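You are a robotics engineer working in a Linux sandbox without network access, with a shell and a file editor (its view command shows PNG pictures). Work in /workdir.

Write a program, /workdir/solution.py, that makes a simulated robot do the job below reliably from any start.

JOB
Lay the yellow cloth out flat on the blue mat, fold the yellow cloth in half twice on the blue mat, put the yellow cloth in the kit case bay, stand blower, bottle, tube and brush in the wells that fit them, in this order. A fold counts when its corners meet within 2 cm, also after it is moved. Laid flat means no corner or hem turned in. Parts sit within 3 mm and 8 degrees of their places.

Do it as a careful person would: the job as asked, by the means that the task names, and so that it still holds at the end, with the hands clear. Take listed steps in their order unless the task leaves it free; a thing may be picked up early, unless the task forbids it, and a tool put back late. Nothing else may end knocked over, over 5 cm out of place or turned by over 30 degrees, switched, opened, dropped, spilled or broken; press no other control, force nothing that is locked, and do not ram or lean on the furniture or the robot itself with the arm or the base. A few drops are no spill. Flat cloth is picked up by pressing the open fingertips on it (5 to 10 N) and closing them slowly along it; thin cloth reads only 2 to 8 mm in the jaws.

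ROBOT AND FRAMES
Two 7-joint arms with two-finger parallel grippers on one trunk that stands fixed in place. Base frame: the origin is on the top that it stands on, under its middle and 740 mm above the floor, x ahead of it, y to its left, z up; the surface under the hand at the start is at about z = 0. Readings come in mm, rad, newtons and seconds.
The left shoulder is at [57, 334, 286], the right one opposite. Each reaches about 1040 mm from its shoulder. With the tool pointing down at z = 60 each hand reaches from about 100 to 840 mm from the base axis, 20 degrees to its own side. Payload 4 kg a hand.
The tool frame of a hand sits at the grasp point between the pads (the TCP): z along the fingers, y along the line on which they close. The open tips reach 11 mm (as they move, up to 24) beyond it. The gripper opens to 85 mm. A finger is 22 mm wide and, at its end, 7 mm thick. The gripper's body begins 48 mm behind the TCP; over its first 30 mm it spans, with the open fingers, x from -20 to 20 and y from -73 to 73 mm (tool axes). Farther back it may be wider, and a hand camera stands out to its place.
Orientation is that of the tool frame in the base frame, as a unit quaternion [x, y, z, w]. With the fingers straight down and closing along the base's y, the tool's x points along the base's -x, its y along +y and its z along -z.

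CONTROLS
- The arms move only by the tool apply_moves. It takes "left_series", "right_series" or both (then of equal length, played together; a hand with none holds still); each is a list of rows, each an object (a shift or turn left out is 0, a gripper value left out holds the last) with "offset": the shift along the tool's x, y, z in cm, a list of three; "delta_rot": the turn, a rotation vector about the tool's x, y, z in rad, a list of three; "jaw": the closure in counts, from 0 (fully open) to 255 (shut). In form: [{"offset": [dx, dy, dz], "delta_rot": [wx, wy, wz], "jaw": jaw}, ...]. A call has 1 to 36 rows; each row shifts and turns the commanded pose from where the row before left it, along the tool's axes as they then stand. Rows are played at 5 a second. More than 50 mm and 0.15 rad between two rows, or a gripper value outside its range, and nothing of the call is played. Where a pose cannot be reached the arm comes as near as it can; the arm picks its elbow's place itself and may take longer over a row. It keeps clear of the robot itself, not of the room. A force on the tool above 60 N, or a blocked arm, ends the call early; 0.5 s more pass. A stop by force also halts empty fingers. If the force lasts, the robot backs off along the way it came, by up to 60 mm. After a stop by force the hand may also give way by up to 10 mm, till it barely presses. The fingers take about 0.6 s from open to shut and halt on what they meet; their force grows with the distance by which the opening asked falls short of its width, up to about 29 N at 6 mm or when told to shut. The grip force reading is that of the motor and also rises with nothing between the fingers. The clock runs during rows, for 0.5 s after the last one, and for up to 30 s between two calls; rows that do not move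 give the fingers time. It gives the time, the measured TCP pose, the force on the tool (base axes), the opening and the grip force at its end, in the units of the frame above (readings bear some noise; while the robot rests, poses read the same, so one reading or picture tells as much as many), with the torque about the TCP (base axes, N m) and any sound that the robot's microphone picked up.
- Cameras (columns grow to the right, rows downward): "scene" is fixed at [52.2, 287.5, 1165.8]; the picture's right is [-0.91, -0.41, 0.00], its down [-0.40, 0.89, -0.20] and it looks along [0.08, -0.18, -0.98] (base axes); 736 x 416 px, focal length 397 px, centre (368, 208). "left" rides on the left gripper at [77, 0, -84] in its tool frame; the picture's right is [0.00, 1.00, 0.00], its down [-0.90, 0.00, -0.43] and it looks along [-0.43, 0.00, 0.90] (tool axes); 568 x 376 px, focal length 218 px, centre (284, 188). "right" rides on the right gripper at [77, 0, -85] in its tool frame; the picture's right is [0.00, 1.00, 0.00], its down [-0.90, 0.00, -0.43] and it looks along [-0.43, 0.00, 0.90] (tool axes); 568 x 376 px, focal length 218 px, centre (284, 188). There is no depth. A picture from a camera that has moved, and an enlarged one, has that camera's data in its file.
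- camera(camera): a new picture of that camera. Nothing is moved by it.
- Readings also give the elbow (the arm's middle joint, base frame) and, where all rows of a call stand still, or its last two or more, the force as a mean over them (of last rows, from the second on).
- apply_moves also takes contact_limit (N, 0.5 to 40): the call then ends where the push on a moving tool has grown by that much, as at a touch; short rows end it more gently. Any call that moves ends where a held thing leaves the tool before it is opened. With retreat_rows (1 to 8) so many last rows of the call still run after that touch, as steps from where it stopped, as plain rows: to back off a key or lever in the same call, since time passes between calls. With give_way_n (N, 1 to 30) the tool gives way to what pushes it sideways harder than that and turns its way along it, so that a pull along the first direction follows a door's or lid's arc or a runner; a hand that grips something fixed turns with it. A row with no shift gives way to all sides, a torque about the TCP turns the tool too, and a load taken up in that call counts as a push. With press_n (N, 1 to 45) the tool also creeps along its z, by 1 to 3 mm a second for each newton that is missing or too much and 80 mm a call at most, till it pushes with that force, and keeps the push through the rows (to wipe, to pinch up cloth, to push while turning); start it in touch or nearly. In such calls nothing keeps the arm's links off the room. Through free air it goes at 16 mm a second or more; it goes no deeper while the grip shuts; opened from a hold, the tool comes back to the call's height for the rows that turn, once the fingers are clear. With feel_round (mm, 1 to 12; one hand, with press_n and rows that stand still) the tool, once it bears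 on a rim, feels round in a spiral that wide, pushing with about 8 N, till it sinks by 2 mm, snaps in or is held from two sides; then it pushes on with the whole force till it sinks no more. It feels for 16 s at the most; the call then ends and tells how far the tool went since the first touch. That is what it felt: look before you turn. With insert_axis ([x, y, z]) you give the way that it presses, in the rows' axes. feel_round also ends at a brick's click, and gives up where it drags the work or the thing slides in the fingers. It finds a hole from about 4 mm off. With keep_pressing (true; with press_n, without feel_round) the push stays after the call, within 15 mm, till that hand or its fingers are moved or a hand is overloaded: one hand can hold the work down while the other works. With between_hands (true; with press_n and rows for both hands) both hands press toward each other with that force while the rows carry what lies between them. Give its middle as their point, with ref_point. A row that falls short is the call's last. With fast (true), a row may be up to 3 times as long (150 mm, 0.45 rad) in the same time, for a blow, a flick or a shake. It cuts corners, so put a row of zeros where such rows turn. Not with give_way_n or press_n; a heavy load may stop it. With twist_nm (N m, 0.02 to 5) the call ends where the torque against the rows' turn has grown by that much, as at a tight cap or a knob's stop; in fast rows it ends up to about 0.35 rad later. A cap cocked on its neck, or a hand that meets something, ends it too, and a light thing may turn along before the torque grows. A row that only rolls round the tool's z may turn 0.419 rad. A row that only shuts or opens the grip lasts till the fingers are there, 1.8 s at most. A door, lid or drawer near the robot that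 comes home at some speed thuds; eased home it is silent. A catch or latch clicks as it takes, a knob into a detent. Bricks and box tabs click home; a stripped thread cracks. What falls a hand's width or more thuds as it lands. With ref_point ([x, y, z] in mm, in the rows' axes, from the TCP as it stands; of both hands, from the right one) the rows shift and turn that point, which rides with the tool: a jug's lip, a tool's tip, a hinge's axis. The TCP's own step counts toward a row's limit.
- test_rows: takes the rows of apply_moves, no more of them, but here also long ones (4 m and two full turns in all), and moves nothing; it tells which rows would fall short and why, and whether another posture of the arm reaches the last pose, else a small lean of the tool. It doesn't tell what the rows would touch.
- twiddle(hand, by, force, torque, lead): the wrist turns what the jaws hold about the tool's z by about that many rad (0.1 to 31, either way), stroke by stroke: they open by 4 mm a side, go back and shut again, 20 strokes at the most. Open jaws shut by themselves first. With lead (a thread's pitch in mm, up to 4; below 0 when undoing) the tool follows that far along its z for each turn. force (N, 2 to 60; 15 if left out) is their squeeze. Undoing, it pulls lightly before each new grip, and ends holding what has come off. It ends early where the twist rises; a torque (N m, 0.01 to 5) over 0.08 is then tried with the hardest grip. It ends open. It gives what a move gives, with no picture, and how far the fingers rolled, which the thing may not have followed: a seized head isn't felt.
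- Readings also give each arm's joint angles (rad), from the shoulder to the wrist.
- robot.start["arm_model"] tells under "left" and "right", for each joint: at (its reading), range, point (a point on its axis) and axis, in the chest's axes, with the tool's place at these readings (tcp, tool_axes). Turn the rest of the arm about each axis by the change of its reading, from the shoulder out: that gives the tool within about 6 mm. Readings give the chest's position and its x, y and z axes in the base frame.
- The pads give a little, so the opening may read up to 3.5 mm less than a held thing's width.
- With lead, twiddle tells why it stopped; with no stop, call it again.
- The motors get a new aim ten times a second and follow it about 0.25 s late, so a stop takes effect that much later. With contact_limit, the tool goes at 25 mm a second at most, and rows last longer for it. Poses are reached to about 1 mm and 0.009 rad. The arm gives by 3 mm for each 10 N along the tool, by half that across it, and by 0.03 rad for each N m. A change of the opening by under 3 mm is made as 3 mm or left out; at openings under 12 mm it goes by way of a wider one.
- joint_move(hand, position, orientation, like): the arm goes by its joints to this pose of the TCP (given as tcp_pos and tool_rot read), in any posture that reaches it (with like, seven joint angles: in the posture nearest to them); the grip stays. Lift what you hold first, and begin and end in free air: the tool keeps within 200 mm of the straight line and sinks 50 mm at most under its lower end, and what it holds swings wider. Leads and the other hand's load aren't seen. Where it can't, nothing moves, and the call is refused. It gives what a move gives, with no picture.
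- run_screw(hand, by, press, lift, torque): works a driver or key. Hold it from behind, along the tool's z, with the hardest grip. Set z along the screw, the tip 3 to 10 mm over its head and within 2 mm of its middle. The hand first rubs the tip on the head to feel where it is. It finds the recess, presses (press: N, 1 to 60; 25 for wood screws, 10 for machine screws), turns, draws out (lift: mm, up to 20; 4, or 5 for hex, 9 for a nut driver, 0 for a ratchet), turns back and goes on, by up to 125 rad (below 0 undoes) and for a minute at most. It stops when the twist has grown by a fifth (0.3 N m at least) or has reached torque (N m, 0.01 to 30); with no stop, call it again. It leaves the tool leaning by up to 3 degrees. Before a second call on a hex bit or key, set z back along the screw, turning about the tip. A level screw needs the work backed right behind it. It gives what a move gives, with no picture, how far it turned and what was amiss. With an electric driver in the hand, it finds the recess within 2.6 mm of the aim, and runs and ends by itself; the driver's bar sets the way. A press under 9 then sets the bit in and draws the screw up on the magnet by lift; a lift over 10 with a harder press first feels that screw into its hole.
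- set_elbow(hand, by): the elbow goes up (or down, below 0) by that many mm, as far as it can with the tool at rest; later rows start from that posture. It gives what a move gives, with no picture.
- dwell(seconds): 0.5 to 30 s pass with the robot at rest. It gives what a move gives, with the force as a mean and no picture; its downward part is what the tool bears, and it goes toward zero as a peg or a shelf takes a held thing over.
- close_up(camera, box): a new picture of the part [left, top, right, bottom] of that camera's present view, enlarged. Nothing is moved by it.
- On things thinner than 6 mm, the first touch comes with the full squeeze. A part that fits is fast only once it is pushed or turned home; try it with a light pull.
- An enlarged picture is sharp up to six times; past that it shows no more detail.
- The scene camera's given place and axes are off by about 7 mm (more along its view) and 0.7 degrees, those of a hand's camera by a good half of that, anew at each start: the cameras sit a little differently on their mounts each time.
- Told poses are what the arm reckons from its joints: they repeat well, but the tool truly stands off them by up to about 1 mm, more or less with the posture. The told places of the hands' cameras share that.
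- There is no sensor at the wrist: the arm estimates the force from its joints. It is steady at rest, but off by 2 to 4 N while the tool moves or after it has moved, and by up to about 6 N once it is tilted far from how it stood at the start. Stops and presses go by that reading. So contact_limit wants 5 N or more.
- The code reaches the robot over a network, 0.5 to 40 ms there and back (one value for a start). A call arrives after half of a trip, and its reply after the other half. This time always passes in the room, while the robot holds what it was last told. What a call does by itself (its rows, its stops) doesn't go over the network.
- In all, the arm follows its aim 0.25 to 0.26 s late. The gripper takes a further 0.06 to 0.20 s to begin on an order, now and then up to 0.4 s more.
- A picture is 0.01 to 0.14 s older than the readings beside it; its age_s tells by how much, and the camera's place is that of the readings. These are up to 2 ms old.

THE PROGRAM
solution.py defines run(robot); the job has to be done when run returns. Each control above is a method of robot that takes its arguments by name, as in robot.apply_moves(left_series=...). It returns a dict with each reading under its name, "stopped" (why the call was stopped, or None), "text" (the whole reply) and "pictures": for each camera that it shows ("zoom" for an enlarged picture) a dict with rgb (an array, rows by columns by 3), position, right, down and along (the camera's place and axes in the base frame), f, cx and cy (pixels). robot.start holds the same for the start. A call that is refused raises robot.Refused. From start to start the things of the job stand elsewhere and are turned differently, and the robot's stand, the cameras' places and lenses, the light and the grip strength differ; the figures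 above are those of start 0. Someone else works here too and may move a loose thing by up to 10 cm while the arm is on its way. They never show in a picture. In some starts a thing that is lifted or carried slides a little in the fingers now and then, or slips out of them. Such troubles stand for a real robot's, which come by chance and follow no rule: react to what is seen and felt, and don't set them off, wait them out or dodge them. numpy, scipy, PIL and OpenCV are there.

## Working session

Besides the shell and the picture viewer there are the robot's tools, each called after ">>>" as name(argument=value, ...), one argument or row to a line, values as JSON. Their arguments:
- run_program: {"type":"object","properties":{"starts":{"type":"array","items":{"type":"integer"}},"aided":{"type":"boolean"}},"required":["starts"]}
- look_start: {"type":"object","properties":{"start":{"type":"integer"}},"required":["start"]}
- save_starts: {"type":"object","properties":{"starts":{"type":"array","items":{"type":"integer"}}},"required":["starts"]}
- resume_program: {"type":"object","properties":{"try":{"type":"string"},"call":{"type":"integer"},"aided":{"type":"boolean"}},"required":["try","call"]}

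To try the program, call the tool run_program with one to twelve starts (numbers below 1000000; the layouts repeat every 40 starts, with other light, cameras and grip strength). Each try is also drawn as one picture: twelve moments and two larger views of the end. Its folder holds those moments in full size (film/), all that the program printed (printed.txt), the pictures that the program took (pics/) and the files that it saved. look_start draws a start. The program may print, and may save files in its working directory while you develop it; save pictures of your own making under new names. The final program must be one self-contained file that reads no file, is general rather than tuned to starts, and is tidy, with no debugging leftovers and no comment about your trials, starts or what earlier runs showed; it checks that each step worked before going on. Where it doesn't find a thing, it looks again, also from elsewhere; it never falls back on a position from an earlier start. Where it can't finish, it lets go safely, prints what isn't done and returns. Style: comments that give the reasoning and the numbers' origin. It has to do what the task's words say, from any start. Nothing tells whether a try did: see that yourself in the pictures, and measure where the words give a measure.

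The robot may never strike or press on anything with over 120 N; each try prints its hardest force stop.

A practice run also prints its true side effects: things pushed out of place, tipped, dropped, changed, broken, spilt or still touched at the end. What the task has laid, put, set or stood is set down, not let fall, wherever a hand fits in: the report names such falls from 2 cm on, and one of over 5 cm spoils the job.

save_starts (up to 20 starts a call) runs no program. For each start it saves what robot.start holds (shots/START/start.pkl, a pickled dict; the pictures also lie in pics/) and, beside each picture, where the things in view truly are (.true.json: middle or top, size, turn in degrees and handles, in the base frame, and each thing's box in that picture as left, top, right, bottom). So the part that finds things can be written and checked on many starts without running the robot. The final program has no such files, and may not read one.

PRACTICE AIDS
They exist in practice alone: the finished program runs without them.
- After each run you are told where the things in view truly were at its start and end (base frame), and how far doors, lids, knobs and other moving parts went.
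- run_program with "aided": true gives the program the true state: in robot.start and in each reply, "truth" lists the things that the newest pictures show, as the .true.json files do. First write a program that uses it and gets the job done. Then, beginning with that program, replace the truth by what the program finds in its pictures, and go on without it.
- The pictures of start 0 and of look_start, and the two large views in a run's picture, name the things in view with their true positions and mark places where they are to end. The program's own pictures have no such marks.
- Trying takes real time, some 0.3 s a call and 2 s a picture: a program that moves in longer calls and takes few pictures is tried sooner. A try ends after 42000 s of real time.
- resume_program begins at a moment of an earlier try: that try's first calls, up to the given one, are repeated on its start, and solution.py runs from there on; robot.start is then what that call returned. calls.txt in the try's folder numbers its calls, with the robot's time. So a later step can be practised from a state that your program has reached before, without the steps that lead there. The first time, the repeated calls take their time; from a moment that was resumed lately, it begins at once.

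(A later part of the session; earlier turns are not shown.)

```bash
cd /workdir && cat dev/parts.py
```

```text
# ---------------------------------------------------------------- handling the four things

# The TCP's height on a thing. The pads lie on its widest part, and at 30 degrees of tilt
# the fingertips end just above the case when it stands in its well.
GRIP_HEIGHT = {"blower": 54.0, "bottle": 52.0, "tube": 52.0, "brush": 55.0}
GRIP_WIDTH = {"blower": 49.0, "bottle": 30.0, "tube": 22.0, "brush": 16.0}
PLAY = 20.0       # by which the jaws open wider than a thing
SQUEEZE = 7.0     # by which they are told to shut narrower: this gives their full force
LOW = 8.0         # a carried thing's foot over the mat
HOVER = 75.0      # above a grip, for a last look
PARKED = 140.0    # the band along the mat's right edge that the cloth never sweeps
WELL_YAW = -50.0  # the right hand then reaches the wells past the row and past the left arm's base


@dataclass(frozen=True)
class Hold:
    """How a thing sits between the pads. They centre it and leave it three freedoms: the hand's
    tilt at which it is upright, the TCP's height on it, and how far its axis misses the TCP."""
    hand: str
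    name: str
    tilt: float
    height: float
    miss: float

    def thing(self, pose):
        across, axis = (pose.axes @ np.insert(heading(angle), 1, 0) for angle in (self.tilt, self.tilt - 90))
        return Thing(self.name, pose.pos - self.height * axis + self.miss * across, axis)

    def standing_at(self, foot, yaw):
        pose = tilted(np.zeros(3), yaw, self.tilt)
        return pose.moved(foot - self.thing(pose).foot)


def grip_on(thing, hand, yaw, tilt):
    """The pose that takes a thing, standing or lying, with this yaw and tilt, and the hold that it gives."""
    pose = unwound(hand, tilted(thing.point(GRIP_HEIGHT[thing.name] if thing.upright else 42), yaw, tilt))
    tips = (pose.pos[2] - tip_reach(GRIP_WIDTH[thing.name]) * np.cos(np.radians(tilt))
            - HALF_FINGER * abs(np.sin(np.radians(tilt))))
    pose = pose.raised(max(1.5 - tips, 0))
    axis, foot = thing.axis @ pose.axes, (thing.foot - pose.pos) @ pose.axes
    upright = bearing(axis[[0, 2]]) + 90
    return pose, Hold(hand, thing.name, upright, -foot @ axis, foot[[0, 2]] @ heading(upright))


class Parts:
    """Moves the blower, the bottle, the tube and the brush."""

    def __init__(self, site):
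        self.site, self.arms = site, site.arms
        self.cloth = None  # balls over the cloth while it lies on the mat
        self.hold, self.width = None, None  # and the opening at which it was gripped

    def locate(self):
        """Finds the things that aren't in their wells, from further places if need be."""
        site, views = self.site, []
        low, high = np.array([10.0, site.right]), np.array([site.far, site.case.centre[1] + 150])
        for y, reaches in ((230, (440, 380)), (270, (380, 470)), (450, (380, 380)), (600, (380, 440))):
            site.travel(site.lookout(site.right + y, reaches))
            views += [site.eyes.look(hand) for hand in HANDS]
            found = {}
            for name in (name for name in WELLS if name not in site.stood):
                thing, score = find_thing(views, name, low, high)
                if thing is not None:
                    spot = thing.point(40)[:2]
                    close = [site.eyes.look(view.camera, thing.box(35)) for view in views[-2:] if view.shows(thing.point(40))]
                    thing, score = find_thing(close, name, spot - 60, spot + 60)
                found[name] = (thing, score)
            log('locate', {n: (t and R0(t.foot), t and bool(t.upright), round(s, 2), t and miss(t)) for n, (t, s) in found.items()})
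            site.things.update({name: thing for name, (thing, score) in found.items() if score > 0.45})
            missing = [name for name, (_, score) in found.items() if score <= 0.45]
            if not missing:
                return
        raise Trouble(f"the {missing[0]} wasn't found")

    def gap(self, hand, pose, opening, name):
        """The room round the hand; its fingertips may come close to the mat."""
        middles, radii = hand_balls(pose, opening)
        return min(self.site.clearance((middles, radii), but=name), np.min((middles[:, 2] - radii)[radii > 6]) + 5)

    def grips(self, name, hands, toward):
        """The grips that keep clear of everything else, those first that have most room and turn least."""
        thing, grips = self.site.things[name], []
        if thing.upright:  # under 30 degrees the blower's nozzle would meet the gripper's body
            angles = itertools.product(range(0, 360, 15), (30, 40))
        else:  # a quarter turn about the closing line is to stand it up
            angles = [(bearing(thing.axis), 45), (bearing(thing.axis), 52), (bearing(thing.axis) + 180, -32)]
        for (yaw, tilt), hand in itertools.product(angles, hands):
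            pose, hold = grip_on(thing, hand, yaw, tilt)
            way = [pose.raised(z) for z in (0, 25, 50, HOVER)]
            if in_reach(hand, way[0]) and in_reach(hand, way[-1]):
                room = min(self.gap(hand, step, GRIP_WIDTH[name] + PLAY, name) for step in way)
                if room > 3:
                    cost = abs(pose.yaw - toward) / 25 + abs(tilt) / 5 + 8 * (hand == "left") - min(room, 22)
                    grips.append((cost, pose, hold))
        return [grip[1:] for grip in sorted(grips, key=lambda grip: grip[0])]

    def carrying_way(self, hold, start, foot, yaw):
        """Poses that take the held thing from the pose start to stand with its foot above this point.
        It is carried as low as it can be, by a detour if need be, so that a slip does least harm."""
        def free(pose):
            balls = hold.thing(pose).balls
            return (self.site.clearance(balls, but=hold.name) > 9 and in_reach(hold.hand, pose)
                    and (self.cloth is None or gap_between(balls, self.cloth) > 0)
                    and self.gap(hold.hand, pose, GRIP_WIDTH[hold.name], hold.name) > 6)

        thing = hold.thing(start)
        first, last = thing.point(GRIP_HEIGHT[hold.name])[:2], foot[:2]
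        across = left_of(unit(last - first))
        vias = [first + share * (last - first) + aside * across
                for aside in (0, 50, -50, 100, -100, 160, -160) for share in (0.5, 0.2, 0.8)]
        vias = [via for via in vias if 40 < via[0] < self.site.far - 30 and via[1] > self.site.right + 30]
        for z in (LOW, 40, 95, 135):
            rise = self.righting(hold, start, hold.standing_at(at_height(first, z), start.yaw))
            for via in vias if z > foot[2] - 1 and (thing.upright or all(map(free, rise[2:]))) else ():
                legs = np.linalg.norm([via - first, last - via], axis=1)
                count = int(max(legs.sum() / 25, abs(yaw - start.yaw) / 8)) + 2
                spots = np.column_stack([np.interp(np.linspace(0, legs.sum(), count), [0, legs[0], legs.sum()], line)
                                         for line in np.transpose([first, via, last])])
                way = []
                for spot, turn in zip(spots, np.linspace(start.yaw, yaw, count)):
                    way.append(hold.standing_at(at_height(spot, z), turn))
                    if len(way) > 1 and not free(way[-1]):
                        break
                else:
                    return rise + way
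        return None

    @staticmethod
    def righting(hold, start, end):
        """Poses that lift the held thing and turn it upright, with its lowest point just off the mat."""
        poses = [start.toward(end, share) for share in np.linspace(0, 1, 2 if hold.thing(start).upright else 10)]
        return [pose.raised(max(LOW - hold.thing(pose).rims[..., 2].min(), 0)) for pose in poses]

    def stand_by(self, hand, point):
        """A pose in which the idle hand is out of the way and has this point in sight."""
        spot = np.array([430.0, np.clip(point[1] + 330 * SIDE[hand], -520, 500), 390.0])
        return tilted(spot, 90 * SIDE[hand], 25)

    def pick(self, name, pose, hold):
        """Takes a last look from above the grip, since the thing may have been moved, and grips it."""
        site, hand, thing = self.site, hold.hand, self.site.things[name]
        site.travel({hand: pose.raised(HOVER), OTHER[hand]: self.stand_by(OTHER[hand], thing.foot)}, GRIP_WIDTH[name] + PLAY)
        views = [site.eyes.look(hand, thing.box(20))]
        if thing.upright:
            seen, score = refine(views, lambda x: standing(name, x), thing.foot[:2], [3.0, 3.0])
        else:
            seen, score = refine(views, lambda x: lying(name, x[:2], x[2]),
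                                 [*thing.point(40)[:2], bearing(thing.axis)], [3.0, 3.0, 6.0])
        shift = seen.point(hold.height) - thing.point(hold.height)
        log('pick', name, hand, round(pose.yaw), round(hold.tilt), R0(shift, 1), round(score, 2), miss(seen))
        if score < 0.45 or np.linalg.norm(shift) > 10:
            raise Trouble(f"the {name} is no longer where it was")
        pose = pose.moved(shift)
        self.arms.go(Step({hand: pose.raised(15)}, speed=90), Step({hand: pose}, speed=45), Step(rows=1))
        self.arms.go(Step(jaws={hand: GRIP_WIDTH[name] - SQUEEZE}, rows=4), Step(rows=2))
        log('grip', self.arms.width(hand), self.arms.readings[hand + '_finger_force'])
        self.hold, self.width = hold, self.arms.width(hand)
        self.check_grip()

    def check_grip(self):
        """Empty jaws reach the opening asked, and they close in on a thing that is slipping out."""
        hold, width = self.hold, self.arms.width(self.hold.hand)
        if not -SQUEEZE + 1 < width - GRIP_WIDTH[hold.name] < 6 or width < self.width - 2.5:
            self.hold = None
            raise Trouble(f"the {hold.name} isn't in the hand")

    def carry(self, foot, yaw):
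        hand = self.hold.hand
        way = self.carrying_way(self.hold, self.arms.aim[hand], foot, yaw)
        if way is None:
            raise Trouble(f"no clear way was found for the {self.hold.name}")
        helper = {OTHER[hand]: self.stand_by(OTHER[hand], foot)}
        if SIDE[hand] * (foot[1] - way[0].pos[1]) < 0:  # the idle hand makes room first
            self.arms.go(Step(helper))
        self.arms.go(Step({hand: way[0]}, speed=80), *(Step({hand: pose}, speed=150) for pose in way[1:]))
        self.arms.settle(Step({hand: way[-1], **helper}))
        self.check_grip()

    def look_at_hold(self):
        """Measures with both cameras whether the thing has slid or turned between the pads."""
        hold, pose = self.hold, self.arms.pose(self.hold.hand)
        views = [self.site.eyes.look(hand, hold.thing(pose).box(15)) for hand in HANDS]

        def fitted(start):
            def thing(x):
                return Hold(hold.hand, hold.name, *x).thing(pose)
            return refine(views, thing, start, [4.0, 4.0, 2.0], result=lambda x: Hold(hold.hand, hold.name, *x))

        as_taken = np.mean([agreement(view, hold.thing(pose)) for view in views])
        new, score = max((fitted([hold.tilt + turn, hold.height, hold.miss]) for turn in (0, 14, -14)), key=lambda r: r[1])
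        log('hold', R0([hold.tilt, hold.height, hold.miss], 1), round(as_taken, 2), '->', R0([new.tilt, new.height, new.miss], 1), round(score, 2), 'true', true_hold(hold, pose))
        if DEBUG: dump_hold(views, hold, pose)
        if as_taken < 0.15 and score < 0.45:
            self.hold = None
            raise Trouble(f"the {hold.name} has slid out of the grip")
        if score > as_taken + 0.06:
            self.hold = new
        return self.hold is new

    def release(self):
        hold, pose = self.hold, self.arms.aim[self.hold.hand]
        self.hold = None
        self.arms.go(Step(jaws={hold.hand: GRIP_WIDTH[hold.name] + 14}, rows=4), Step(rows=1),
                     Step({hold.hand: pose.raised(25)}, speed=60))
        self.arms.settle(Step({hold.hand: pose.raised(HOVER)}, speed=120))

    def lower(self, foot, speed):
        """Lowers the held thing's foot to this point. Returns whether it met something on the way."""
        hand = self.hold.hand
        goal = self.hold.standing_at(foot, self.arms.aim[hand].yaw)
        cause = self.arms.move(Step({hand: goal}, speed=speed), contact_limit=6)
        self.check_grip()
        return cause is not None

    def seen_standing(self, hand, name, foot):
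        """Looks down on the thing that was just let go. Returns whether it stands there."""
        view = self.site.eyes.look(hand, standing(name, foot, foot[2]).box(20))
        thing, score = refine([view], lambda x: standing(name, x, foot[2]), foot[:2], [3.0, 3.0])
        self.site.things[name] = thing
        log('stands', name, R0(thing.foot - foot, 1), round(score, 2), miss(thing))
        return score > 0.45 and np.linalg.norm(thing.foot - foot) < 5

    def set_down(self, spot, yaw):
        """Stands the held thing on the mat."""
        hand, name = self.hold.hand, self.hold.name
        self.carry(at_height(spot, LOW), yaw)
        self.look_at_hold()
        self.arms.go(Step({hand: self.hold.standing_at(at_height(spot, 6), yaw)}, speed=80))
        self.lower(at_height(spot, -1.5), 15)
        self.release()
        if not self.seen_standing(hand, name, at_height(spot, 0)):
            raise Trouble(f"the {name} doesn't stand where it was set down")

    def parking(self, hold, start):
        """A free spot in the band along the mat's right edge that this hold reaches, and the yaw there."""
        site, options = self.site, []
        for spot in grid((160, site.right + 60), (site.far - 59, site.right + 111), 16.0).reshape(-1, 2):
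            room = site.clearance(standing(hold.name, spot).balls, but=hold.name)
            if room > 25:
                cost = np.linalg.norm(spot - start.pos[:2]) / 10 + abs(spot[1] - site.right - 95) / 3 - min(room, 45)
                options += [(cost + abs(turn) / 8, spot, start.yaw + turn) for turn in range(-90, 91, 30)]
        for _, spot, yaw in sorted(options, key=lambda option: option[0]):
            pose = hold.standing_at(at_height(spot, 0), yaw)
            if (in_reach(hold.hand, pose) and in_reach(hold.hand, pose.raised(HOVER))
                    and min(self.gap(hold.hand, pose.raised(z), GRIP_WIDTH[hold.name] + PLAY, hold.name) for z in (0, 40)) > 10):
                return (spot, yaw) if self.carrying_way(hold, start, at_height(spot, LOW), yaw) else None
        return None

    def park(self, name):
        for pose, hold in self.grips(name, HANDS, -90)[:12]:
            place = self.parking(hold, pose)
            if place and self.site.way_to({hold.hand: pose, OTHER[hold.hand]: self.stand_by(OTHER[hold.hand], pose.pos)}):
                self.pick(name, pose, hold)
                self.set_down(*place)
                return
        raise Trouble(f"no way was found to move the {name}")

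    def recover(self):
        """After a step that failed: sets down what is still held, and frees the hands."""
        if self.hold is not None:
            try:
                self.check_grip()
                place = self.parking(self.hold, self.arms.aim[self.hold.hand])
                if place:
                    self.set_down(*place)
            except Trouble as trouble:
                print("While setting a thing aside:", trouble)
        if self.hold is not None:
            self.lower(at_height(self.hold.thing(self.arms.aim[self.hold.hand]).foot, -2), 25)
            self.release()
        self.site.withdraw()

    def clear_mat(self, outline):
        """Stands the things that the cloth would sweep over aside, the outermost first."""
        spots = grid(outline.line.min(axis=0), outline.line.max(axis=0) + 20, 20.0).reshape(-1, 2)
        middles = at_height(spots[outline.covers(spots)], 25)
        self.cloth = (middles, np.full(len(middles), 30.0))  # a heap is up to 55 high
        self.locate()
        troubles = 0
        while troubles < 6:
            in_the_way = [thing for thing in self.site.things.values() if not thing.upright
                          or thing.foot[1] + thing.radius > self.site.right + PARKED]
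            if not in_the_way:
                self.cloth = None
                return
            in_the_way.sort(key=lambda thing: thing.foot[1])
            try:
                self.park(in_the_way[troubles % len(in_the_way)].name)
            except Trouble as trouble:
                print("Trying again:", trouble)
                troubles += 1
                self.recover()
                self.locate()
        raise Trouble("the mat couldn't be cleared for the cloth")

    def before_well(self, hold, start):
        """A point over the bay from which the hand's camera sees the well beside the held thing, and a yaw for it."""
        case = self.site.case
        for turn, off in itertools.product((0, 15, -15, 30, -30, -45), (60, 80, 105)):
            yaw = WELL_YAW + turn
            point = at_height(case.well(hold.name) + off * heading(case.turn), 45)
            way = [hold.standing_at(at_height(case.well(hold.name) + share * off * heading(case.turn), z), yaw)
                   for share, z in ((0, CASE_FLOOR), (0, 45), (0.33, 45), (0.67, 45), (1, 45))]
            others = [thing.balls for name, thing in self.site.things.items() if name != hold.name]
            if (all(in_reach(hold.hand, pose) for pose in way)
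                    and all(gap_between(hand_balls(pose, GRIP_WIDTH[hold.name] + 14), balls) > 4 for pose in way for balls in others)
                    and self.carrying_way(hold, start, point, yaw)):
                return point, yaw
        return None

    def insert(self):
        """Carries the held thing to its well, measures both, and lowers it to the well's floor."""
        site, hand, name = self.site, self.hold.hand, self.hold.name
        for _ in range(3):
            place = self.before_well(self.hold, self.arms.aim[hand])
            if place is None:
                raise Trouble(f"the {name}'s well is out of reach")
            self.carry(*place)
            guess = site.case.well(name)
            well = measure_well(site.eyes.look(hand, box_round(guess, WELLS[name][1] + 14, CASE_TOP, CASE_TOP)), guess, WELLS[name][1])
            if well is not None:
                break
            site.follow_case(site.eyes.look("left"))
        else:
            raise Trouble(f"the {name}'s well wasn't found")
        site.move_case(fit_case(site.case, {name: well}))
        log('well', name, R0(well - guess, 1), 'true', true_well(name, well))
        self.look_at_hold()
        self.arms.go(*(Step({hand: self.hold.standing_at(at_height(well, z), place[1])}, speed=70) for z in (45, CASE_TOP + 5)))
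        if DEBUG: SPY.peek(); log('above', miss(standing(name, well, CASE_TOP + 5)))
        if self.lower(at_height(well, CASE_TOP - 8), 12):
            down = -UP @ self.arms.aim[hand].axes
            self.arms.move(Step({hand: self.arms.aim[hand]}, rows=5), press_n=8, feel_round=5, insert_axis=down.tolist())
            self.check_grip()
        foot = self.hold.thing(self.arms.pose(hand)).foot
        log('entered', R0(foot - at_height(well, 0), 1), R0(self.arms.force(hand)))
        if foot[2] > CASE_TOP - 4:
            self.arms.go(Step({hand: self.arms.aim[hand].raised(20)}, speed=60))
            raise Trouble(f"the {name} didn't go into its well")
        self.lower(at_height(foot, CASE_FLOOR - 1.5), 20)
        log('seated', R0(self.hold.thing(self.arms.pose(hand)).foot - at_height(well, 0), 1), R0(self.arms.force(hand)))
        self.release()
        if not self.seen_standing(hand, name, at_height(well, CASE_FLOOR)):
            raise Trouble(f"the {name} doesn't stand in its well")
        site.stood.append(name)

    def stand(self, name):
        """Stands a thing in its well. One that has fallen, or that the right hand can't take, is first parked."""
        site = self.site
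        for _ in range(6):
            try:
                grips = self.grips(name, ["right"], WELL_YAW)[:8] if site.things[name].upright else []
                grip = next(((pose, hold) for pose, hold in grips if self.before_well(hold, pose)
                             and site.way_to({"right": pose, "left": self.stand_by("left", pose.pos)})), None)
                if grip is None:
                    self.park(name)
                    continue
                self.pick(name, *grip)
                self.insert()
                return
            except Trouble as trouble:
                print("Trying again:", trouble)
                self.recover()
                self.locate()
        raise Trouble(f"the {name} couldn't be stood in its well")
```

>>> run_program(
  starts=[0,6,9,14,20,7,18,19,22,4,5,11],
  aided=true,
)

```text
start 0: the program ran to its end; ended at 367 s after 298 calls; force stops 0; side effects: none; picture: runs/018_start0/film.png
truly, at the start (base frame, mm): yellow cloth middle [319.0, 46.0, 21.0], its own corners [[385.0, -47.0, 1.0], [312.0, 16.0, 10.0], [334.0, 154.0, 1.0], [312.0, -10.0, 38.0]], 19% lying open; blue mat top [235.0, 60.0, 0.0], turned 90.0 degrees; kit case bay top [377.0, 360.0, 4.0], turned 90.0 degrees; air blower middle [400.0, -134.0, 58.0], turned 28.0 degrees; lens fluid bottle middle [97.0, -131.0, 40.0], turned -44.0 degrees; swab tube middle [237.0, -161.0, 40.0], turned 1.0 degrees; lens brush middle [224.0, -102.0, 37.0], turned 115.0 degrees; kit case middle [345.0, 360.0, 14.0], turned 90.0 degrees
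truly, at the end (base frame, mm): yellow cloth middle [421.0, 24.0, 7.0], its own corners [[423.0, 57.0, 3.0], [511.0, 194.0, 5.0], [502.0, -115.0, 1.0], [350.0, -81.0, 16.0]], 48% lying open; blue mat top [235.0, 60.0, 0.0], turned 90.0 degrees; kit case bay top [377.0, 360.0, 4.0], turned 90.0 degrees; air blower middle [400.0, -280.0, 58.0], turned 27.0 degrees; lens fluid bottle middle [178.0, -282.0, 40.0], turned 13.0 degrees; swab tube middle [304.0, -281.0, 40.0], turned -29.0 degrees; lens brush middle [463.0, -265.0, 37.0], turned 115.0 degrees; kit case middle [345.0, 360.0, 14.0], turned 90.0 degrees
truly, parts that move: brown shipping box lid flap turns from 90 (shut) to 0 (open) degrees: 0 at the start, 0 to 0 on the way, 0 at the end; brown shipping box lid turns from 90 (shut) to 0 (open) degrees: 0 at the start, 0 to 0 on the way, 0 at the end; brown shipping box right lid wing turns from 90 (shut) to 0 (open) degrees: 0 at the start, 0 to 0 on the way, 0 at the end; brown shipping box left lid wing turns from 90 (shut) to 0 (open) degrees: 0 at the start, 0 to 0 on the way, 0 at the end
stop 367s stages 00000120 troubles 2

start 6: the program ran to its end; ended at 351 s after 279 calls; force stops 0; side effects: none; picture: runs/018_start6/film.png
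truly, at the start (base frame, mm): yellow cloth middle [315.0, 42.0, 19.0], its own corners [[336.0, -80.0, 13.0], [301.0, 7.0, 1.0], [380.0, 123.0, 1.0], [253.0, 9.0, 11.0]], 22% lying open; blue mat top [235.0, 60.0, 0.0], turned 90.0 degrees; kit case bay top [377.0, 360.0, 4.0], turned 90.0 degrees; air blower middle [221.0, -201.0, 58.0], turned -140.0 degrees; lens fluid bottle middle [385.0, -224.0, 40.0], turned -7.0 degrees; swab tube middle [321.0, -176.0, 40.0], turned 85.0 degrees; lens brush middle [290.0, -248.0, 37.0], turned 128.0 degrees; kit case middle [345.0, 360.0, 14.0], turned 90.0 degrees
truly, at the end (base frame, mm): yellow cloth middle [355.0, 171.0, 14.0], its own corners [[360.0, 58.0, 1.0], [414.0, 84.0, 14.0], [432.0, 277.0, 8.0], [376.0, 235.0, 1.0]], 31% lying open; blue mat top [235.0, 60.0, 0.0], turned 90.0 degrees; kit case bay top [377.0, 360.0, 4.0], turned 90.0 degrees; air blower middle [176.0, -280.0, 58.0], turned -140.0 degrees; lens fluid bottle middle [384.0, -280.0, 40.0], turned -7.0 degrees; swab tube middle [463.0, -279.0, 40.0], turned 55.0 degrees; lens brush middle [290.0, -248.0, 37.0], turned 128.0 degrees; kit case middle [345.0, 360.0, 14.0], turned 90.0 degrees
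truly, parts that move: brown shipping box lid flap turns from 90 (shut) to 0 (open) degrees: 0 at the start, 0 to 0 on the way, 0 at the end; brown shipping box lid turns from 90 (shut) to 0 (open) degrees: 0 at the start, 0 to 0 on the way, 0 at the end; brown shipping box right lid wing turns from 90 (shut) to 0 (open) degrees: 0 at the start, 0 to 0 on the way, 0 at the end; brown shipping box left lid wing turns from 90 (shut) to 0 (open) degrees: 0 at the start, 0 to 0 on the way, 0 at the end; brown shipping box left back ear turns from 90 (shut) to 0 (open) degrees: 0 at the start, 0 to 0 on the way, 0 at the end; brown shipping box back wall turns from 90 (shut) to 0 (open) degrees: -0 at the start, -0 to -0 on the way, -0 at the end
stop 351s stages 0011230 troubles 1

start 9: the program ran to its end; ended at 584 s after 374 calls; force stops 0; side effects: none; picture: runs/018_start9/film.png
truly, at the start (base frame, mm): yellow cloth middle [304.0, 16.0, 18.0], its own corners [[306.0, -109.0, 1.0], [266.0, -16.0, 11.0], [333.0, 63.0, 2.0], [362.0, 23.0, 50.0]], 22% lying open; blue mat top [235.0, 60.0, 0.0], turned 90.0 degrees; kit case bay top [377.0, 360.0, 4.0], turned 90.0 degrees; air blower middle [147.0, -138.0, 58.0], turned 155.0 degrees; lens fluid bottle middle [365.0, -323.0, 40.0], turned 116.0 degrees; swab tube middle [263.0, -244.0, 40.0], turned -110.0 degrees; lens brush middle [350.0, -198.0, 37.0], turned 56.0 degrees; kit case middle [345.0, 360.0, 14.0], turned 90.0 degrees
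truly, at the end (base frame, mm): yellow cloth middle [284.0, -2.0, 4.0], its own corners [[308.0, -209.0, 12.0], [310.0, -74.0, 1.0], [199.0, 176.0, 20.0], [449.0, 57.0, 19.0]], 70% lying open; blue mat top [235.0, 60.0, 0.0], turned 90.0 degrees; kit case bay top [377.0, 360.0, 4.0], turned 90.0 degrees; air blower middle [175.0, -280.0, 58.0], turned -175.0 degrees; lens fluid bottle middle [365.0, -323.0, 40.0], turned 116.0 degrees; swab tube middle [263.0, -244.0, 40.0], turned -110.0 degrees; lens brush middle [400.0, -262.0, 37.0], turned 56.0 degrees; kit case middle [345.0, 360.0, 14.0], turned 90.0 degrees; leaflet middle [-181.0, 60.0, 133.0], turned -90.0 degrees
truly, parts that move: brown shipping box lid flap turns from 90 (shut) to 0 (open) degrees: 0 at the start, 0 to 0 on the way, 0 at the end; brown shipping box lid turns from 90 (shut) to 0 (open) degrees: 0 at the start, 0 to 0 on the way, 0 at the end; brown shipping box right lid wing turns from 90 (shut) to 0 (open) degrees: 0 at the start, 0 to 0 on the way, 0 at the end; brown shipping box left lid wing turns from 90 (shut) to 0 (open) degrees: 0 at the start, 0 to 0 on the way, 0 at the end
Trouble("the cloth didn't come to lie as it should") 584s stages 000000000 troubles 3

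start 14: the program ran to its end; ended at 104 s after 162 calls; force stops 0; side effects: none; picture: runs/018_start14/film.png
truly, at the start (base frame, mm): yellow cloth middle [241.0, 30.0, 20.0], its own corners [[245.0, -88.0, 1.0], [227.0, 0.0, 11.0], [276.0, 157.0, 1.0], [225.0, 10.0, 47.0]], 19% lying open; blue mat top [235.0, 60.0, 0.0], turned 90.0 degrees; kit case bay top [377.0, 360.0, 4.0], turned 90.0 degrees; air blower middle [390.0, -135.0, 58.0], turned 34.0 degrees; lens fluid bottle middle [441.0, -220.0, 40.0], turned 33.0 degrees; swab tube middle [324.0, -277.0, 40.0], turned 137.0 degrees; lens brush middle [232.0, -165.0, 37.0], turned 56.0 degrees; kit case middle [345.0, 360.0, 14.0], turned 90.0 degrees
truly, at the end (base frame, mm): yellow cloth middle [241.0, 30.0, 20.0], its own corners [[245.0, -88.0, 1.0], [227.0, 0.0, 11.0], [276.0, 157.0, 1.0], [225.0, 10.0, 47.0]], 19% lying open; blue mat top [235.0, 60.0, 0.0], turned 90.0 degrees; kit case bay top [377.0, 360.0, 4.0], turned 90.0 degrees; air blower middle [390.0, -135.0, 58.0], turned 34.0 degrees; lens fluid bottle middle [448.0, -279.0, 40.0], turned 33.0 degrees; swab tube middle [324.0, -277.0, 40.0], turned 137.0 degrees; lens brush middle [384.0, -263.0, 37.0], turned 56.0 degrees
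truly, parts that move: brown shipping box lid flap turns from 90 (shut) to 0 (open) degrees: 0 at the start, 0 to 0 on the way, 0 at the end; brown shipping box lid turns from 90 (shut) to 0 (open) degrees: 0 at the start, 0 to 0 on the way, 0 at the end; brown shipping box right lid wing turns from 90 (shut) to 0 (open) degrees: 0 at the start, 0 to 0 on the way, 0 at the end; brown shipping box left lid wing turns from 90 (shut) to 0 (open) degrees: 0 at the start, 0 to 0 on the way, 0 at the end
Trouble("the mat couldn't be cleared for the cloth") 103s stages  troubles 6

start 20: the program ran to its end; ended at 347 s after 261 calls; force stops 0; side effects: none; picture: runs/018_start20/film.png
truly, at the start (base frame, mm): yellow cloth middle [283.0, 7.0, 20.0], its own corners [[276.0, -119.0, 11.0], [251.0, -23.0, 7.0], [356.0, 127.0, 3.0], [249.0, -24.0, 64.0]], 21% lying open; blue mat top [235.0, 60.0, 0.0], turned 90.0 degrees; kit case bay top [377.0, 360.0, 4.0], turned 90.0 degrees; air blower middle [337.0, -204.0, 58.0], turned 3.0 degrees; lens fluid bottle middle [212.0, -262.0, 40.0], turned -123.0 degrees; swab tube middle [339.0, -299.0, 40.0], turned -65.0 degrees; lens brush middle [266.0, -268.0, 37.0], turned 57.0 degrees; kit case middle [345.0, 360.0, 14.0], turned 90.0 degrees
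truly, at the end (base frame, mm): yellow cloth middle [459.0, 43.0, 2.0], its own corners [[516.0, -105.0, 16.0], [538.0, -107.0, 1.0], [527.0, 206.0, 1.0], [523.0, 189.0, 15.0]], 50% lying open; blue mat top [235.0, 60.0, 0.0], turned 90.0 degrees; kit case bay top [377.0, 360.0, 4.0], turned 90.0 degrees; air blower middle [416.0, -279.0, 58.0], turned 3.0 degrees; lens fluid bottle middle [212.0, -262.0, 40.0], turned -123.0 degrees; swab tube middle [339.0, -299.0, 40.0], turned -65.0 degrees; lens brush middle [266.0, -268.0, 37.0], turned 57.0 degrees; kit case middle [345.0, 360.0, 14.0], turned 90.0 degrees
truly, parts that move: brown shipping box lid flap turns from 90 (shut) to 0 (open) degrees: 0 at the start, 0 to 0 on the way, 0 at the end; brown shipping box lid turns from 90 (shut) to 0 (open) degrees: 0 at the start, 0 to 0 on the way, 0 at the end; brown shipping box right lid wing turns from 90 (shut) to 0 (open) degrees: 0 at the start, 0 to 0 on the way, 0 at the end; brown shipping box left lid wing turns from 90 (shut) to 0 (open) degrees: 0 at the start, 0 to 0 on the way, 0 at the end
stop 347s stages 00000120 troubles 1

start 7: the program ran to its end; ended at 620 s after 399 calls; force stops 0; side effects: none; picture: runs/018_start7/film.png
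truly, at the start (base frame, mm): yellow cloth middle [151.0, 13.0, 16.0], its own corners [[188.0, -117.0, 23.0], [144.0, -30.0, 5.0], [210.0, 137.0, 2.0], [99.0, -32.0, 5.0]], 27% lying open; blue mat top [185.0, 10.0, 0.0], turned 90.0 degrees; kit case bay top [327.0, 310.0, 4.0], turned 90.0 degrees; air blower middle [186.0, -356.0, 58.0], turned 137.0 degrees; lens fluid bottle middle [274.0, -254.0, 40.0], turned -109.0 degrees; swab tube middle [152.0, -164.0, 40.0], turned 114.0 degrees; lens brush middle [120.0, -238.0, 37.0], turned 111.0 degrees; kit case middle [295.0, 310.0, 14.0], turned 90.0 degrees
truly, at the end (base frame, mm): yellow cloth middle [313.0, -29.0, 2.0], its own corners [[160.0, 128.0, 1.0], [169.0, -179.0, 2.0], [473.0, -186.0, 3.0], [461.0, 125.0, 10.0]], 95% lying open; blue mat top [185.0, 10.0, 0.0], turned 90.0 degrees; kit case bay top [290.0, 289.0, 4.0], turned 89.0 degrees; air blower middle [186.0, -356.0, 58.0], turned 137.0 degrees; lens fluid bottle middle [270.0, -331.0, 40.0], turned -79.0 degrees; swab tube middle [399.0, -316.0, 40.0], turned -156.0 degrees; lens brush middle [351.0, -333.0, 37.0], turned 110.0 degrees; kit case middle [258.0, 290.0, 14.0], turned 89.0 degrees; leaflet middle [-231.0, 10.0, 133.0], turned -90.0 degrees
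truly, parts that move: brown shipping box lid flap turns from 90 (shut) to 0 (open) degrees: 0 at the start, 0 to 0 on the way, 0 at the end; brown shipping box lid turns from 90 (shut) to 0 (open) degrees: 0 at the start, 0 to 0 on the way, 0 at the end; brown shipping box right lid wing turns from 90 (shut) to 0 (open) degrees: 0 at the start, 0 to 0 on the way, 0 at the end; brown shipping box left lid wing turns from 90 (shut) to 0 (open) degrees: 0 at the start, 0 to 0 on the way, 0 at the end
Trouble("the cloth didn't come to lie as it should") 620s stages 000000000 troubles 0

start 18: the program ran to its end; ended at 441 s after 304 calls; force stops 0; side effects: oc cloth on the floor; picture: runs/018_start18/film.png
truly, at the start (base frame, mm): yellow cloth middle [199.0, 33.0, 16.0], its own corners [[263.0, -73.0, 18.0], [191.0, -13.0, 6.0], [246.0, 148.0, 3.0], [133.0, -23.0, 1.0]], 27% lying open; blue mat top [185.0, 60.0, 0.0], turned 90.0 degrees; kit case bay top [327.0, 360.0, 4.0], turned 90.0 degrees; air blower middle [220.0, -304.0, 58.0], turned -134.0 degrees; lens fluid bottle middle [309.0, -195.0, 40.0], turned 100.0 degrees; swab tube middle [293.0, -273.0, 40.0], turned 168.0 degrees; lens brush middle [365.0, -194.0, 37.0], turned 74.0 degrees; kit case middle [295.0, 360.0, 14.0], turned 90.0 degrees
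truly, at the end (base frame, mm): yellow cloth middle [529.0, -11.0, -731.0], its own corners [[432.0, -54.0, -736.0], [477.0, -108.0, -725.0], [564.0, -96.0, -737.0], [629.0, 106.0, -739.0]], 42% lying open; blue mat top [185.0, 60.0, 0.0], turned 90.0 degrees; kit case bay top [327.0, 362.0, 4.0], turned 89.0 degrees; air blower middle [220.0, -304.0, 58.0], turned -134.0 degrees; lens fluid bottle middle [384.0, -279.0, 40.0], turned 100.0 degrees; swab tube middle [293.0, -273.0, 40.0], turned 168.0 degrees; lens brush middle [321.0, -311.0, 37.0], turned 44.0 degrees; kit case middle [295.0, 362.0, 14.0], turned 89.0 degrees; brown shipping box lid flap middle [265.0, 643.0, 2.0], turned to 0.0 degrees (shut 90.0, open 0.0)
truly, parts that move: brown shipping box lid flap turns from 90 (shut) to 0 (open) degrees: 0 at the start, 0 to 0 on the way, 0 at the end; brown shipping box lid turns from 90 (shut) to 0 (open) degrees: 0 at the start, 0 to 0 on the way, 0 at the end; brown shipping box right lid wing turns from 90 (shut) to 0 (open) degrees: 0 at the start, 0 to 0 on the way, 0 at the end; brown shipping box left lid wing turns from 90 (shut) to 0 (open) degrees: 0 at the start, 0 to 0 on the way, 0 at the end
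Trouble("the cloth didn't come to lie as it should") 441s stages 000000 troubles 4

start 19: the program ran to its end; ended at 595 s after 377 calls; force stops 0; side effects: none; picture: runs/018_start19/film.png
truly, at the start (base frame, mm): yellow cloth middle [232.0, 46.0, 17.0], its own corners [[283.0, -97.0, 1.0], [231.0, 4.0, 1.0], [234.0, 138.0, 1.0], [238.0, 13.0, 49.0]], 24% lying open; blue mat top [235.0, 60.0, 0.0], turned 90.0 degrees; kit case bay top [377.0, 360.0, 4.0], turned 90.0 degrees; air blower middle [385.0, -205.0, 58.0], turned -162.0 degrees; lens fluid bottle middle [161.0, -302.0, 40.0], turned -24.0 degrees; swab tube middle [178.0, -149.0, 40.0], turned -163.0 degrees; lens brush middle [298.0, -253.0, 37.0], turned 70.0 degrees; kit case middle [345.0, 360.0, 14.0], turned 90.0 degrees
truly, at the end (base frame, mm): yellow cloth middle [365.0, 50.0, 3.0], its own corners [[513.0, -114.0, 1.0], [511.0, 185.0, 1.0], [241.0, 209.0, 2.0], [214.0, -88.0, 10.0]], 95% lying open; blue mat top [235.0, 60.0, 0.0], turned 90.0 degrees; kit case bay top [377.0, 360.0, 4.0], turned 90.0 degrees; air blower middle [385.0, -278.0, 58.0], turned -162.0 degrees; lens fluid bottle middle [161.0, -302.0, 40.0], turned -24.0 degrees; swab tube middle [225.0, -263.0, 40.0], turned -104.0 degrees; lens brush middle [298.0, -253.0, 37.0], turned 70.0 degrees; kit case middle [345.0, 360.0, 14.0], turned 90.0 degrees
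truly, parts that move: brown shipping box lid flap turns from 90 (shut) to 0 (open) degrees: 0 at the start, 0 to 0 on the way, 0 at the end; brown shipping box lid turns from 90 (shut) to 0 (open) degrees: 0 at the start, 0 to 0 on the way, 0 at the end; brown shipping box right lid wing turns from 90 (shut) to 0 (open) degrees: 0 at the start, 0 to 0 on the way, 0 at the end; brown shipping box left lid wing turns from 90 (shut) to 0 (open) degrees: 0 at the start, 0 to 0 on the way, 0 at the end
Trouble("the cloth didn't come to lie as it should") 596s stages 000000000 troubles 2

start 22: the program ran to its end; ended at 375 s after 293 calls; force stops 0; side effects: none; picture: runs/018_start22/film.png
truly, at the start (base frame, mm): yellow cloth middle [237.0, 47.0, 20.0], its own corners [[214.0, -73.0, 1.0], [209.0, 23.0, 12.0], [309.0, 171.0, 1.0], [198.0, 21.0, 28.0]], 17% lying open; blue mat top [235.0, 60.0, 0.0], turned 90.0 degrees; kit case bay top [377.0, 360.0, 4.0], turned 90.0 degrees; air blower middle [314.0, -291.0, 58.0], turned 31.0 degrees; lens fluid bottle middle [206.0, -138.0, 40.0], turned 60.0 degrees; swab tube middle [307.0, -122.0, 40.0], turned -112.0 degrees; lens brush middle [395.0, -195.0, 37.0], turned 81.0 degrees; kit case middle [345.0, 360.0, 14.0], turned 90.0 degrees; brown shipping box lid flap middle [315.0, 643.0, 2.0], turned to 0.0 degrees (shut 90.0, open 0.0)
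truly, at the end (base frame, mm): yellow cloth middle [406.0, 66.0, 5.0], its own corners [[250.0, 18.0, 1.0], [503.0, -101.0, 1.0], [517.0, 209.0, 1.0], [478.0, 193.0, 19.0]], 61% lying open; blue mat top [235.0, 60.0, 0.0], turned 90.0 degrees; kit case bay top [377.0, 360.0, 4.0], turned 90.0 degrees; air blower middle [314.0, -291.0, 58.0], turned 31.0 degrees; lens fluid bottle middle [178.0, -278.0, 40.0], turned 88.0 degrees; swab tube middle [464.0, -278.0, 40.0], turned -112.0 degrees; lens brush middle [400.0, -277.0, 37.0], turned 80.0 degrees; kit case middle [345.0, 360.0, 14.0], turned 90.0 degrees
truly, parts that move: brown shipping box lid flap turns from 90 (shut) to 0 (open) degrees: 0 at the start, 0 to 0 on the way, 0 at the end; brown shipping box lid turns from 90 (shut) to 0 (open) degrees: 0 at the start, 0 to 0 on the way, 0 at the end; brown shipping box right lid wing turns from 90 (shut) to 0 (open) degrees: 0 at the start, 0 to 0 on the way, 0 at the end; brown shipping box left lid wing turns from 90 (shut) to 0 (open) degrees: 0 at the start, 0 to 0 on the way, 0 at the end
stop 374s stages 00001110 troubles 2

start 4: the program ran to its end; ended at 526 s after 357 calls; force stops 0; side effects: none; picture: runs/018_start4/film.png
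truly, at the start (base frame, mm): yellow cloth middle [285.0, 27.0, 18.0], its own corners [[267.0, -112.0, 1.0], [261.0, 0.0, 1.0], [373.0, 108.0, 1.0], [237.0, 2.0, 38.0]], 22% lying open; blue mat top [235.0, 60.0, 0.0], turned 90.0 degrees; kit case bay top [377.0, 360.0, 4.0], turned 90.0 degrees; air blower middle [192.0, -271.0, 58.0], turned -70.0 degrees; lens fluid bottle middle [250.0, -170.0, 40.0], turned -110.0 degrees; swab tube middle [285.0, -221.0, 40.0], turned -170.0 degrees; lens brush middle [298.0, -118.0, 37.0], turned 76.0 degrees; kit case middle [345.0, 360.0, 14.0], turned 90.0 degrees
truly, at the end (base frame, mm): yellow cloth middle [348.0, 43.0, 2.0], its own corners [[206.0, -117.0, 7.0], [190.0, 195.0, 6.0], [498.0, 205.0, 1.0], [502.0, -104.0, 2.0]], 96% lying open; blue mat top [235.0, 60.0, 0.0], turned 90.0 degrees; kit case bay top [377.0, 360.0, 4.0], turned 90.0 degrees; air blower middle [192.0, -271.0, 58.0], turned -70.0 degrees; lens fluid bottle middle [401.0, -262.0, 40.0], turned -111.0 degrees; swab tube middle [321.0, -279.0, 40.0], turned -170.0 degrees; lens brush middle [463.0, -273.0, 37.0], turned 72.0 degrees; kit case middle [345.0, 360.0, 14.0], turned 90.0 degrees; leaflet middle [-181.0, 60.0, 133.0], turned -90.0 degrees
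truly, parts that move: brown shipping box lid flap turns from 90 (shut) to 0 (open) degrees: 0 at the start, 0 to 0 on the way, 0 at the end; brown shipping box lid turns from 90 (shut) to 0 (open) degrees: 0 at the start, 0 to 0 on the way, 0 at the end; brown shipping box right lid wing turns from 90 (shut) to 0 (open) degrees: 0 at the start, 0 to 0 on the way, 0 at the end; brown shipping box left lid wing turns from 90 (shut) to 0 (open) degrees: 0 at the start, 0 to 0 on the way, 0 at the end
stop 526s stages 000000111 troubles 4

start 5: the program ran to its end; ended at 422 s after 330 calls; force stops 0; side effects: none; picture: runs/018_start5/film.png
truly, at the start (base frame, mm): yellow cloth middle [264.0, -15.0, 20.0], its own corners [[259.0, -145.0, 1.0], [236.0, -44.0, 10.0], [298.0, 28.0, 5.0], [286.0, -54.0, 50.0]], 18% lying open; blue mat top [185.0, 10.0, 0.0], turned 90.0 degrees; kit case bay top [327.0, 310.0, 4.0], turned 90.0 degrees; air blower middle [339.0, -102.0, 58.0], turned 26.0 degrees; lens fluid bottle middle [426.0, -239.0, 40.0], turned 144.0 degrees; swab tube middle [268.0, -306.0, 40.0], turned -110.0 degrees; lens brush middle [169.0, -170.0, 37.0], turned 63.0 degrees; kit case middle [295.0, 310.0, 14.0], turned 90.0 degrees
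truly, at the end (base frame, mm): yellow cloth middle [373.0, -8.0, 2.0], its own corners [[460.0, 131.0, 5.0], [416.0, -148.0, 11.0], [427.0, -174.0, 1.0], [467.0, 132.0, 1.0]], 50% lying open; blue mat top [185.0, 10.0, 0.0], turned 90.0 degrees; kit case bay top [327.0, 310.0, 4.0], turned 90.0 degrees; air blower middle [336.0, -345.0, 58.0], turned 25.0 degrees; lens fluid bottle middle [416.0, -328.0, 40.0], turned 146.0 degrees; swab tube middle [268.0, -306.0, 40.0], turned -110.0 degrees; lens brush middle [171.0, -328.0, 37.0], turned 123.0 degrees
truly, parts that move: brown shipping box lid flap turns from 90 (shut) to 0 (open) degrees: 0 at the start, 0 to 0 on the way, 0 at the end; brown shipping box lid turns from 90 (shut) to 0 (open) degrees: 0 at the start, 0 to 0 on the way, 0 at the end; brown shipping box right lid wing turns from 90 (shut) to 0 (open) degrees: 0 at the start, 0 to 0 on the way, 0 at the end; brown shipping box left lid wing turns from 90 (shut) to 0 (open) degrees: 0 at the start, 0 to 0 on the way, 0 at the end
stop 422s stages 000012222 troubles 5

start 11: the program ran to its end; ended at 480 s after 351 calls; force stops 0; side effects: none; picture: runs/018_start11/film.png
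truly, at the start (base frame, mm): yellow cloth middle [256.0, -31.0, 16.0], its own corners [[302.0, -169.0, 1.0], [236.0, -82.0, 2.0], [288.0, 77.0, 1.0], [283.0, -52.0, 34.0]], 25% lying open; blue mat top [235.0, -40.0, 0.0], turned 90.0 degrees; kit case bay top [377.0, 260.0, 4.0], turned 90.0 degrees; air blower middle [179.0, -324.0, 58.0], turned -146.0 degrees; lens fluid bottle middle [153.0, -167.0, 40.0], turned 176.0 degrees; swab tube middle [273.0, -245.0, 40.0], turned -76.0 degrees; lens brush middle [294.0, -288.0, 37.0], turned 58.0 degrees; kit case middle [345.0, 260.0, 14.0], turned 90.0 degrees
truly, at the end (base frame, mm): yellow cloth middle [348.0, -63.0, 1.0], its own corners [[192.0, -218.0, 3.0], [197.0, 93.0, 1.0], [502.0, 94.0, 1.0], [498.0, -217.0, 1.0]], 98% lying open; blue mat top [235.0, -40.0, 0.0], turned 90.0 degrees; kit case bay top [377.0, 260.0, 4.0], turned 90.0 degrees; air blower middle [176.0, -381.0, 58.0], turned -146.0 degrees; lens fluid bottle middle [399.0, -365.0, 40.0], turned -93.0 degrees; swab tube middle [256.0, -364.0, 40.0], turned -46.0 degrees; lens brush middle [335.0, -378.0, 37.0], turned 58.0 degrees; kit case middle [345.0, 260.0, 14.0], turned 90.0 degrees; leaflet middle [-181.0, -40.0, 133.0], turned -90.0 degrees
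truly, parts that move: brown shipping box lid flap turns from 90 (shut) to 0 (open) degrees: 0 at the start, 0 to 0 on the way, 0 at the end; brown shipping box lid turns from 90 (shut) to 0 (open) degrees: 0 at the start, 0 to 0 on the way, 0 at the end; brown shipping box right lid wing turns from 90 (shut) to 0 (open) degrees: 0 at the start, 0 to 0 on the way, 0 at the end; brown shipping box left lid wing turns from 90 (shut) to 0 (open) degrees: 0 at the start, 0 to 0 on the way, 0 at the end
stop 480s stages 000011111 troubles 6
```

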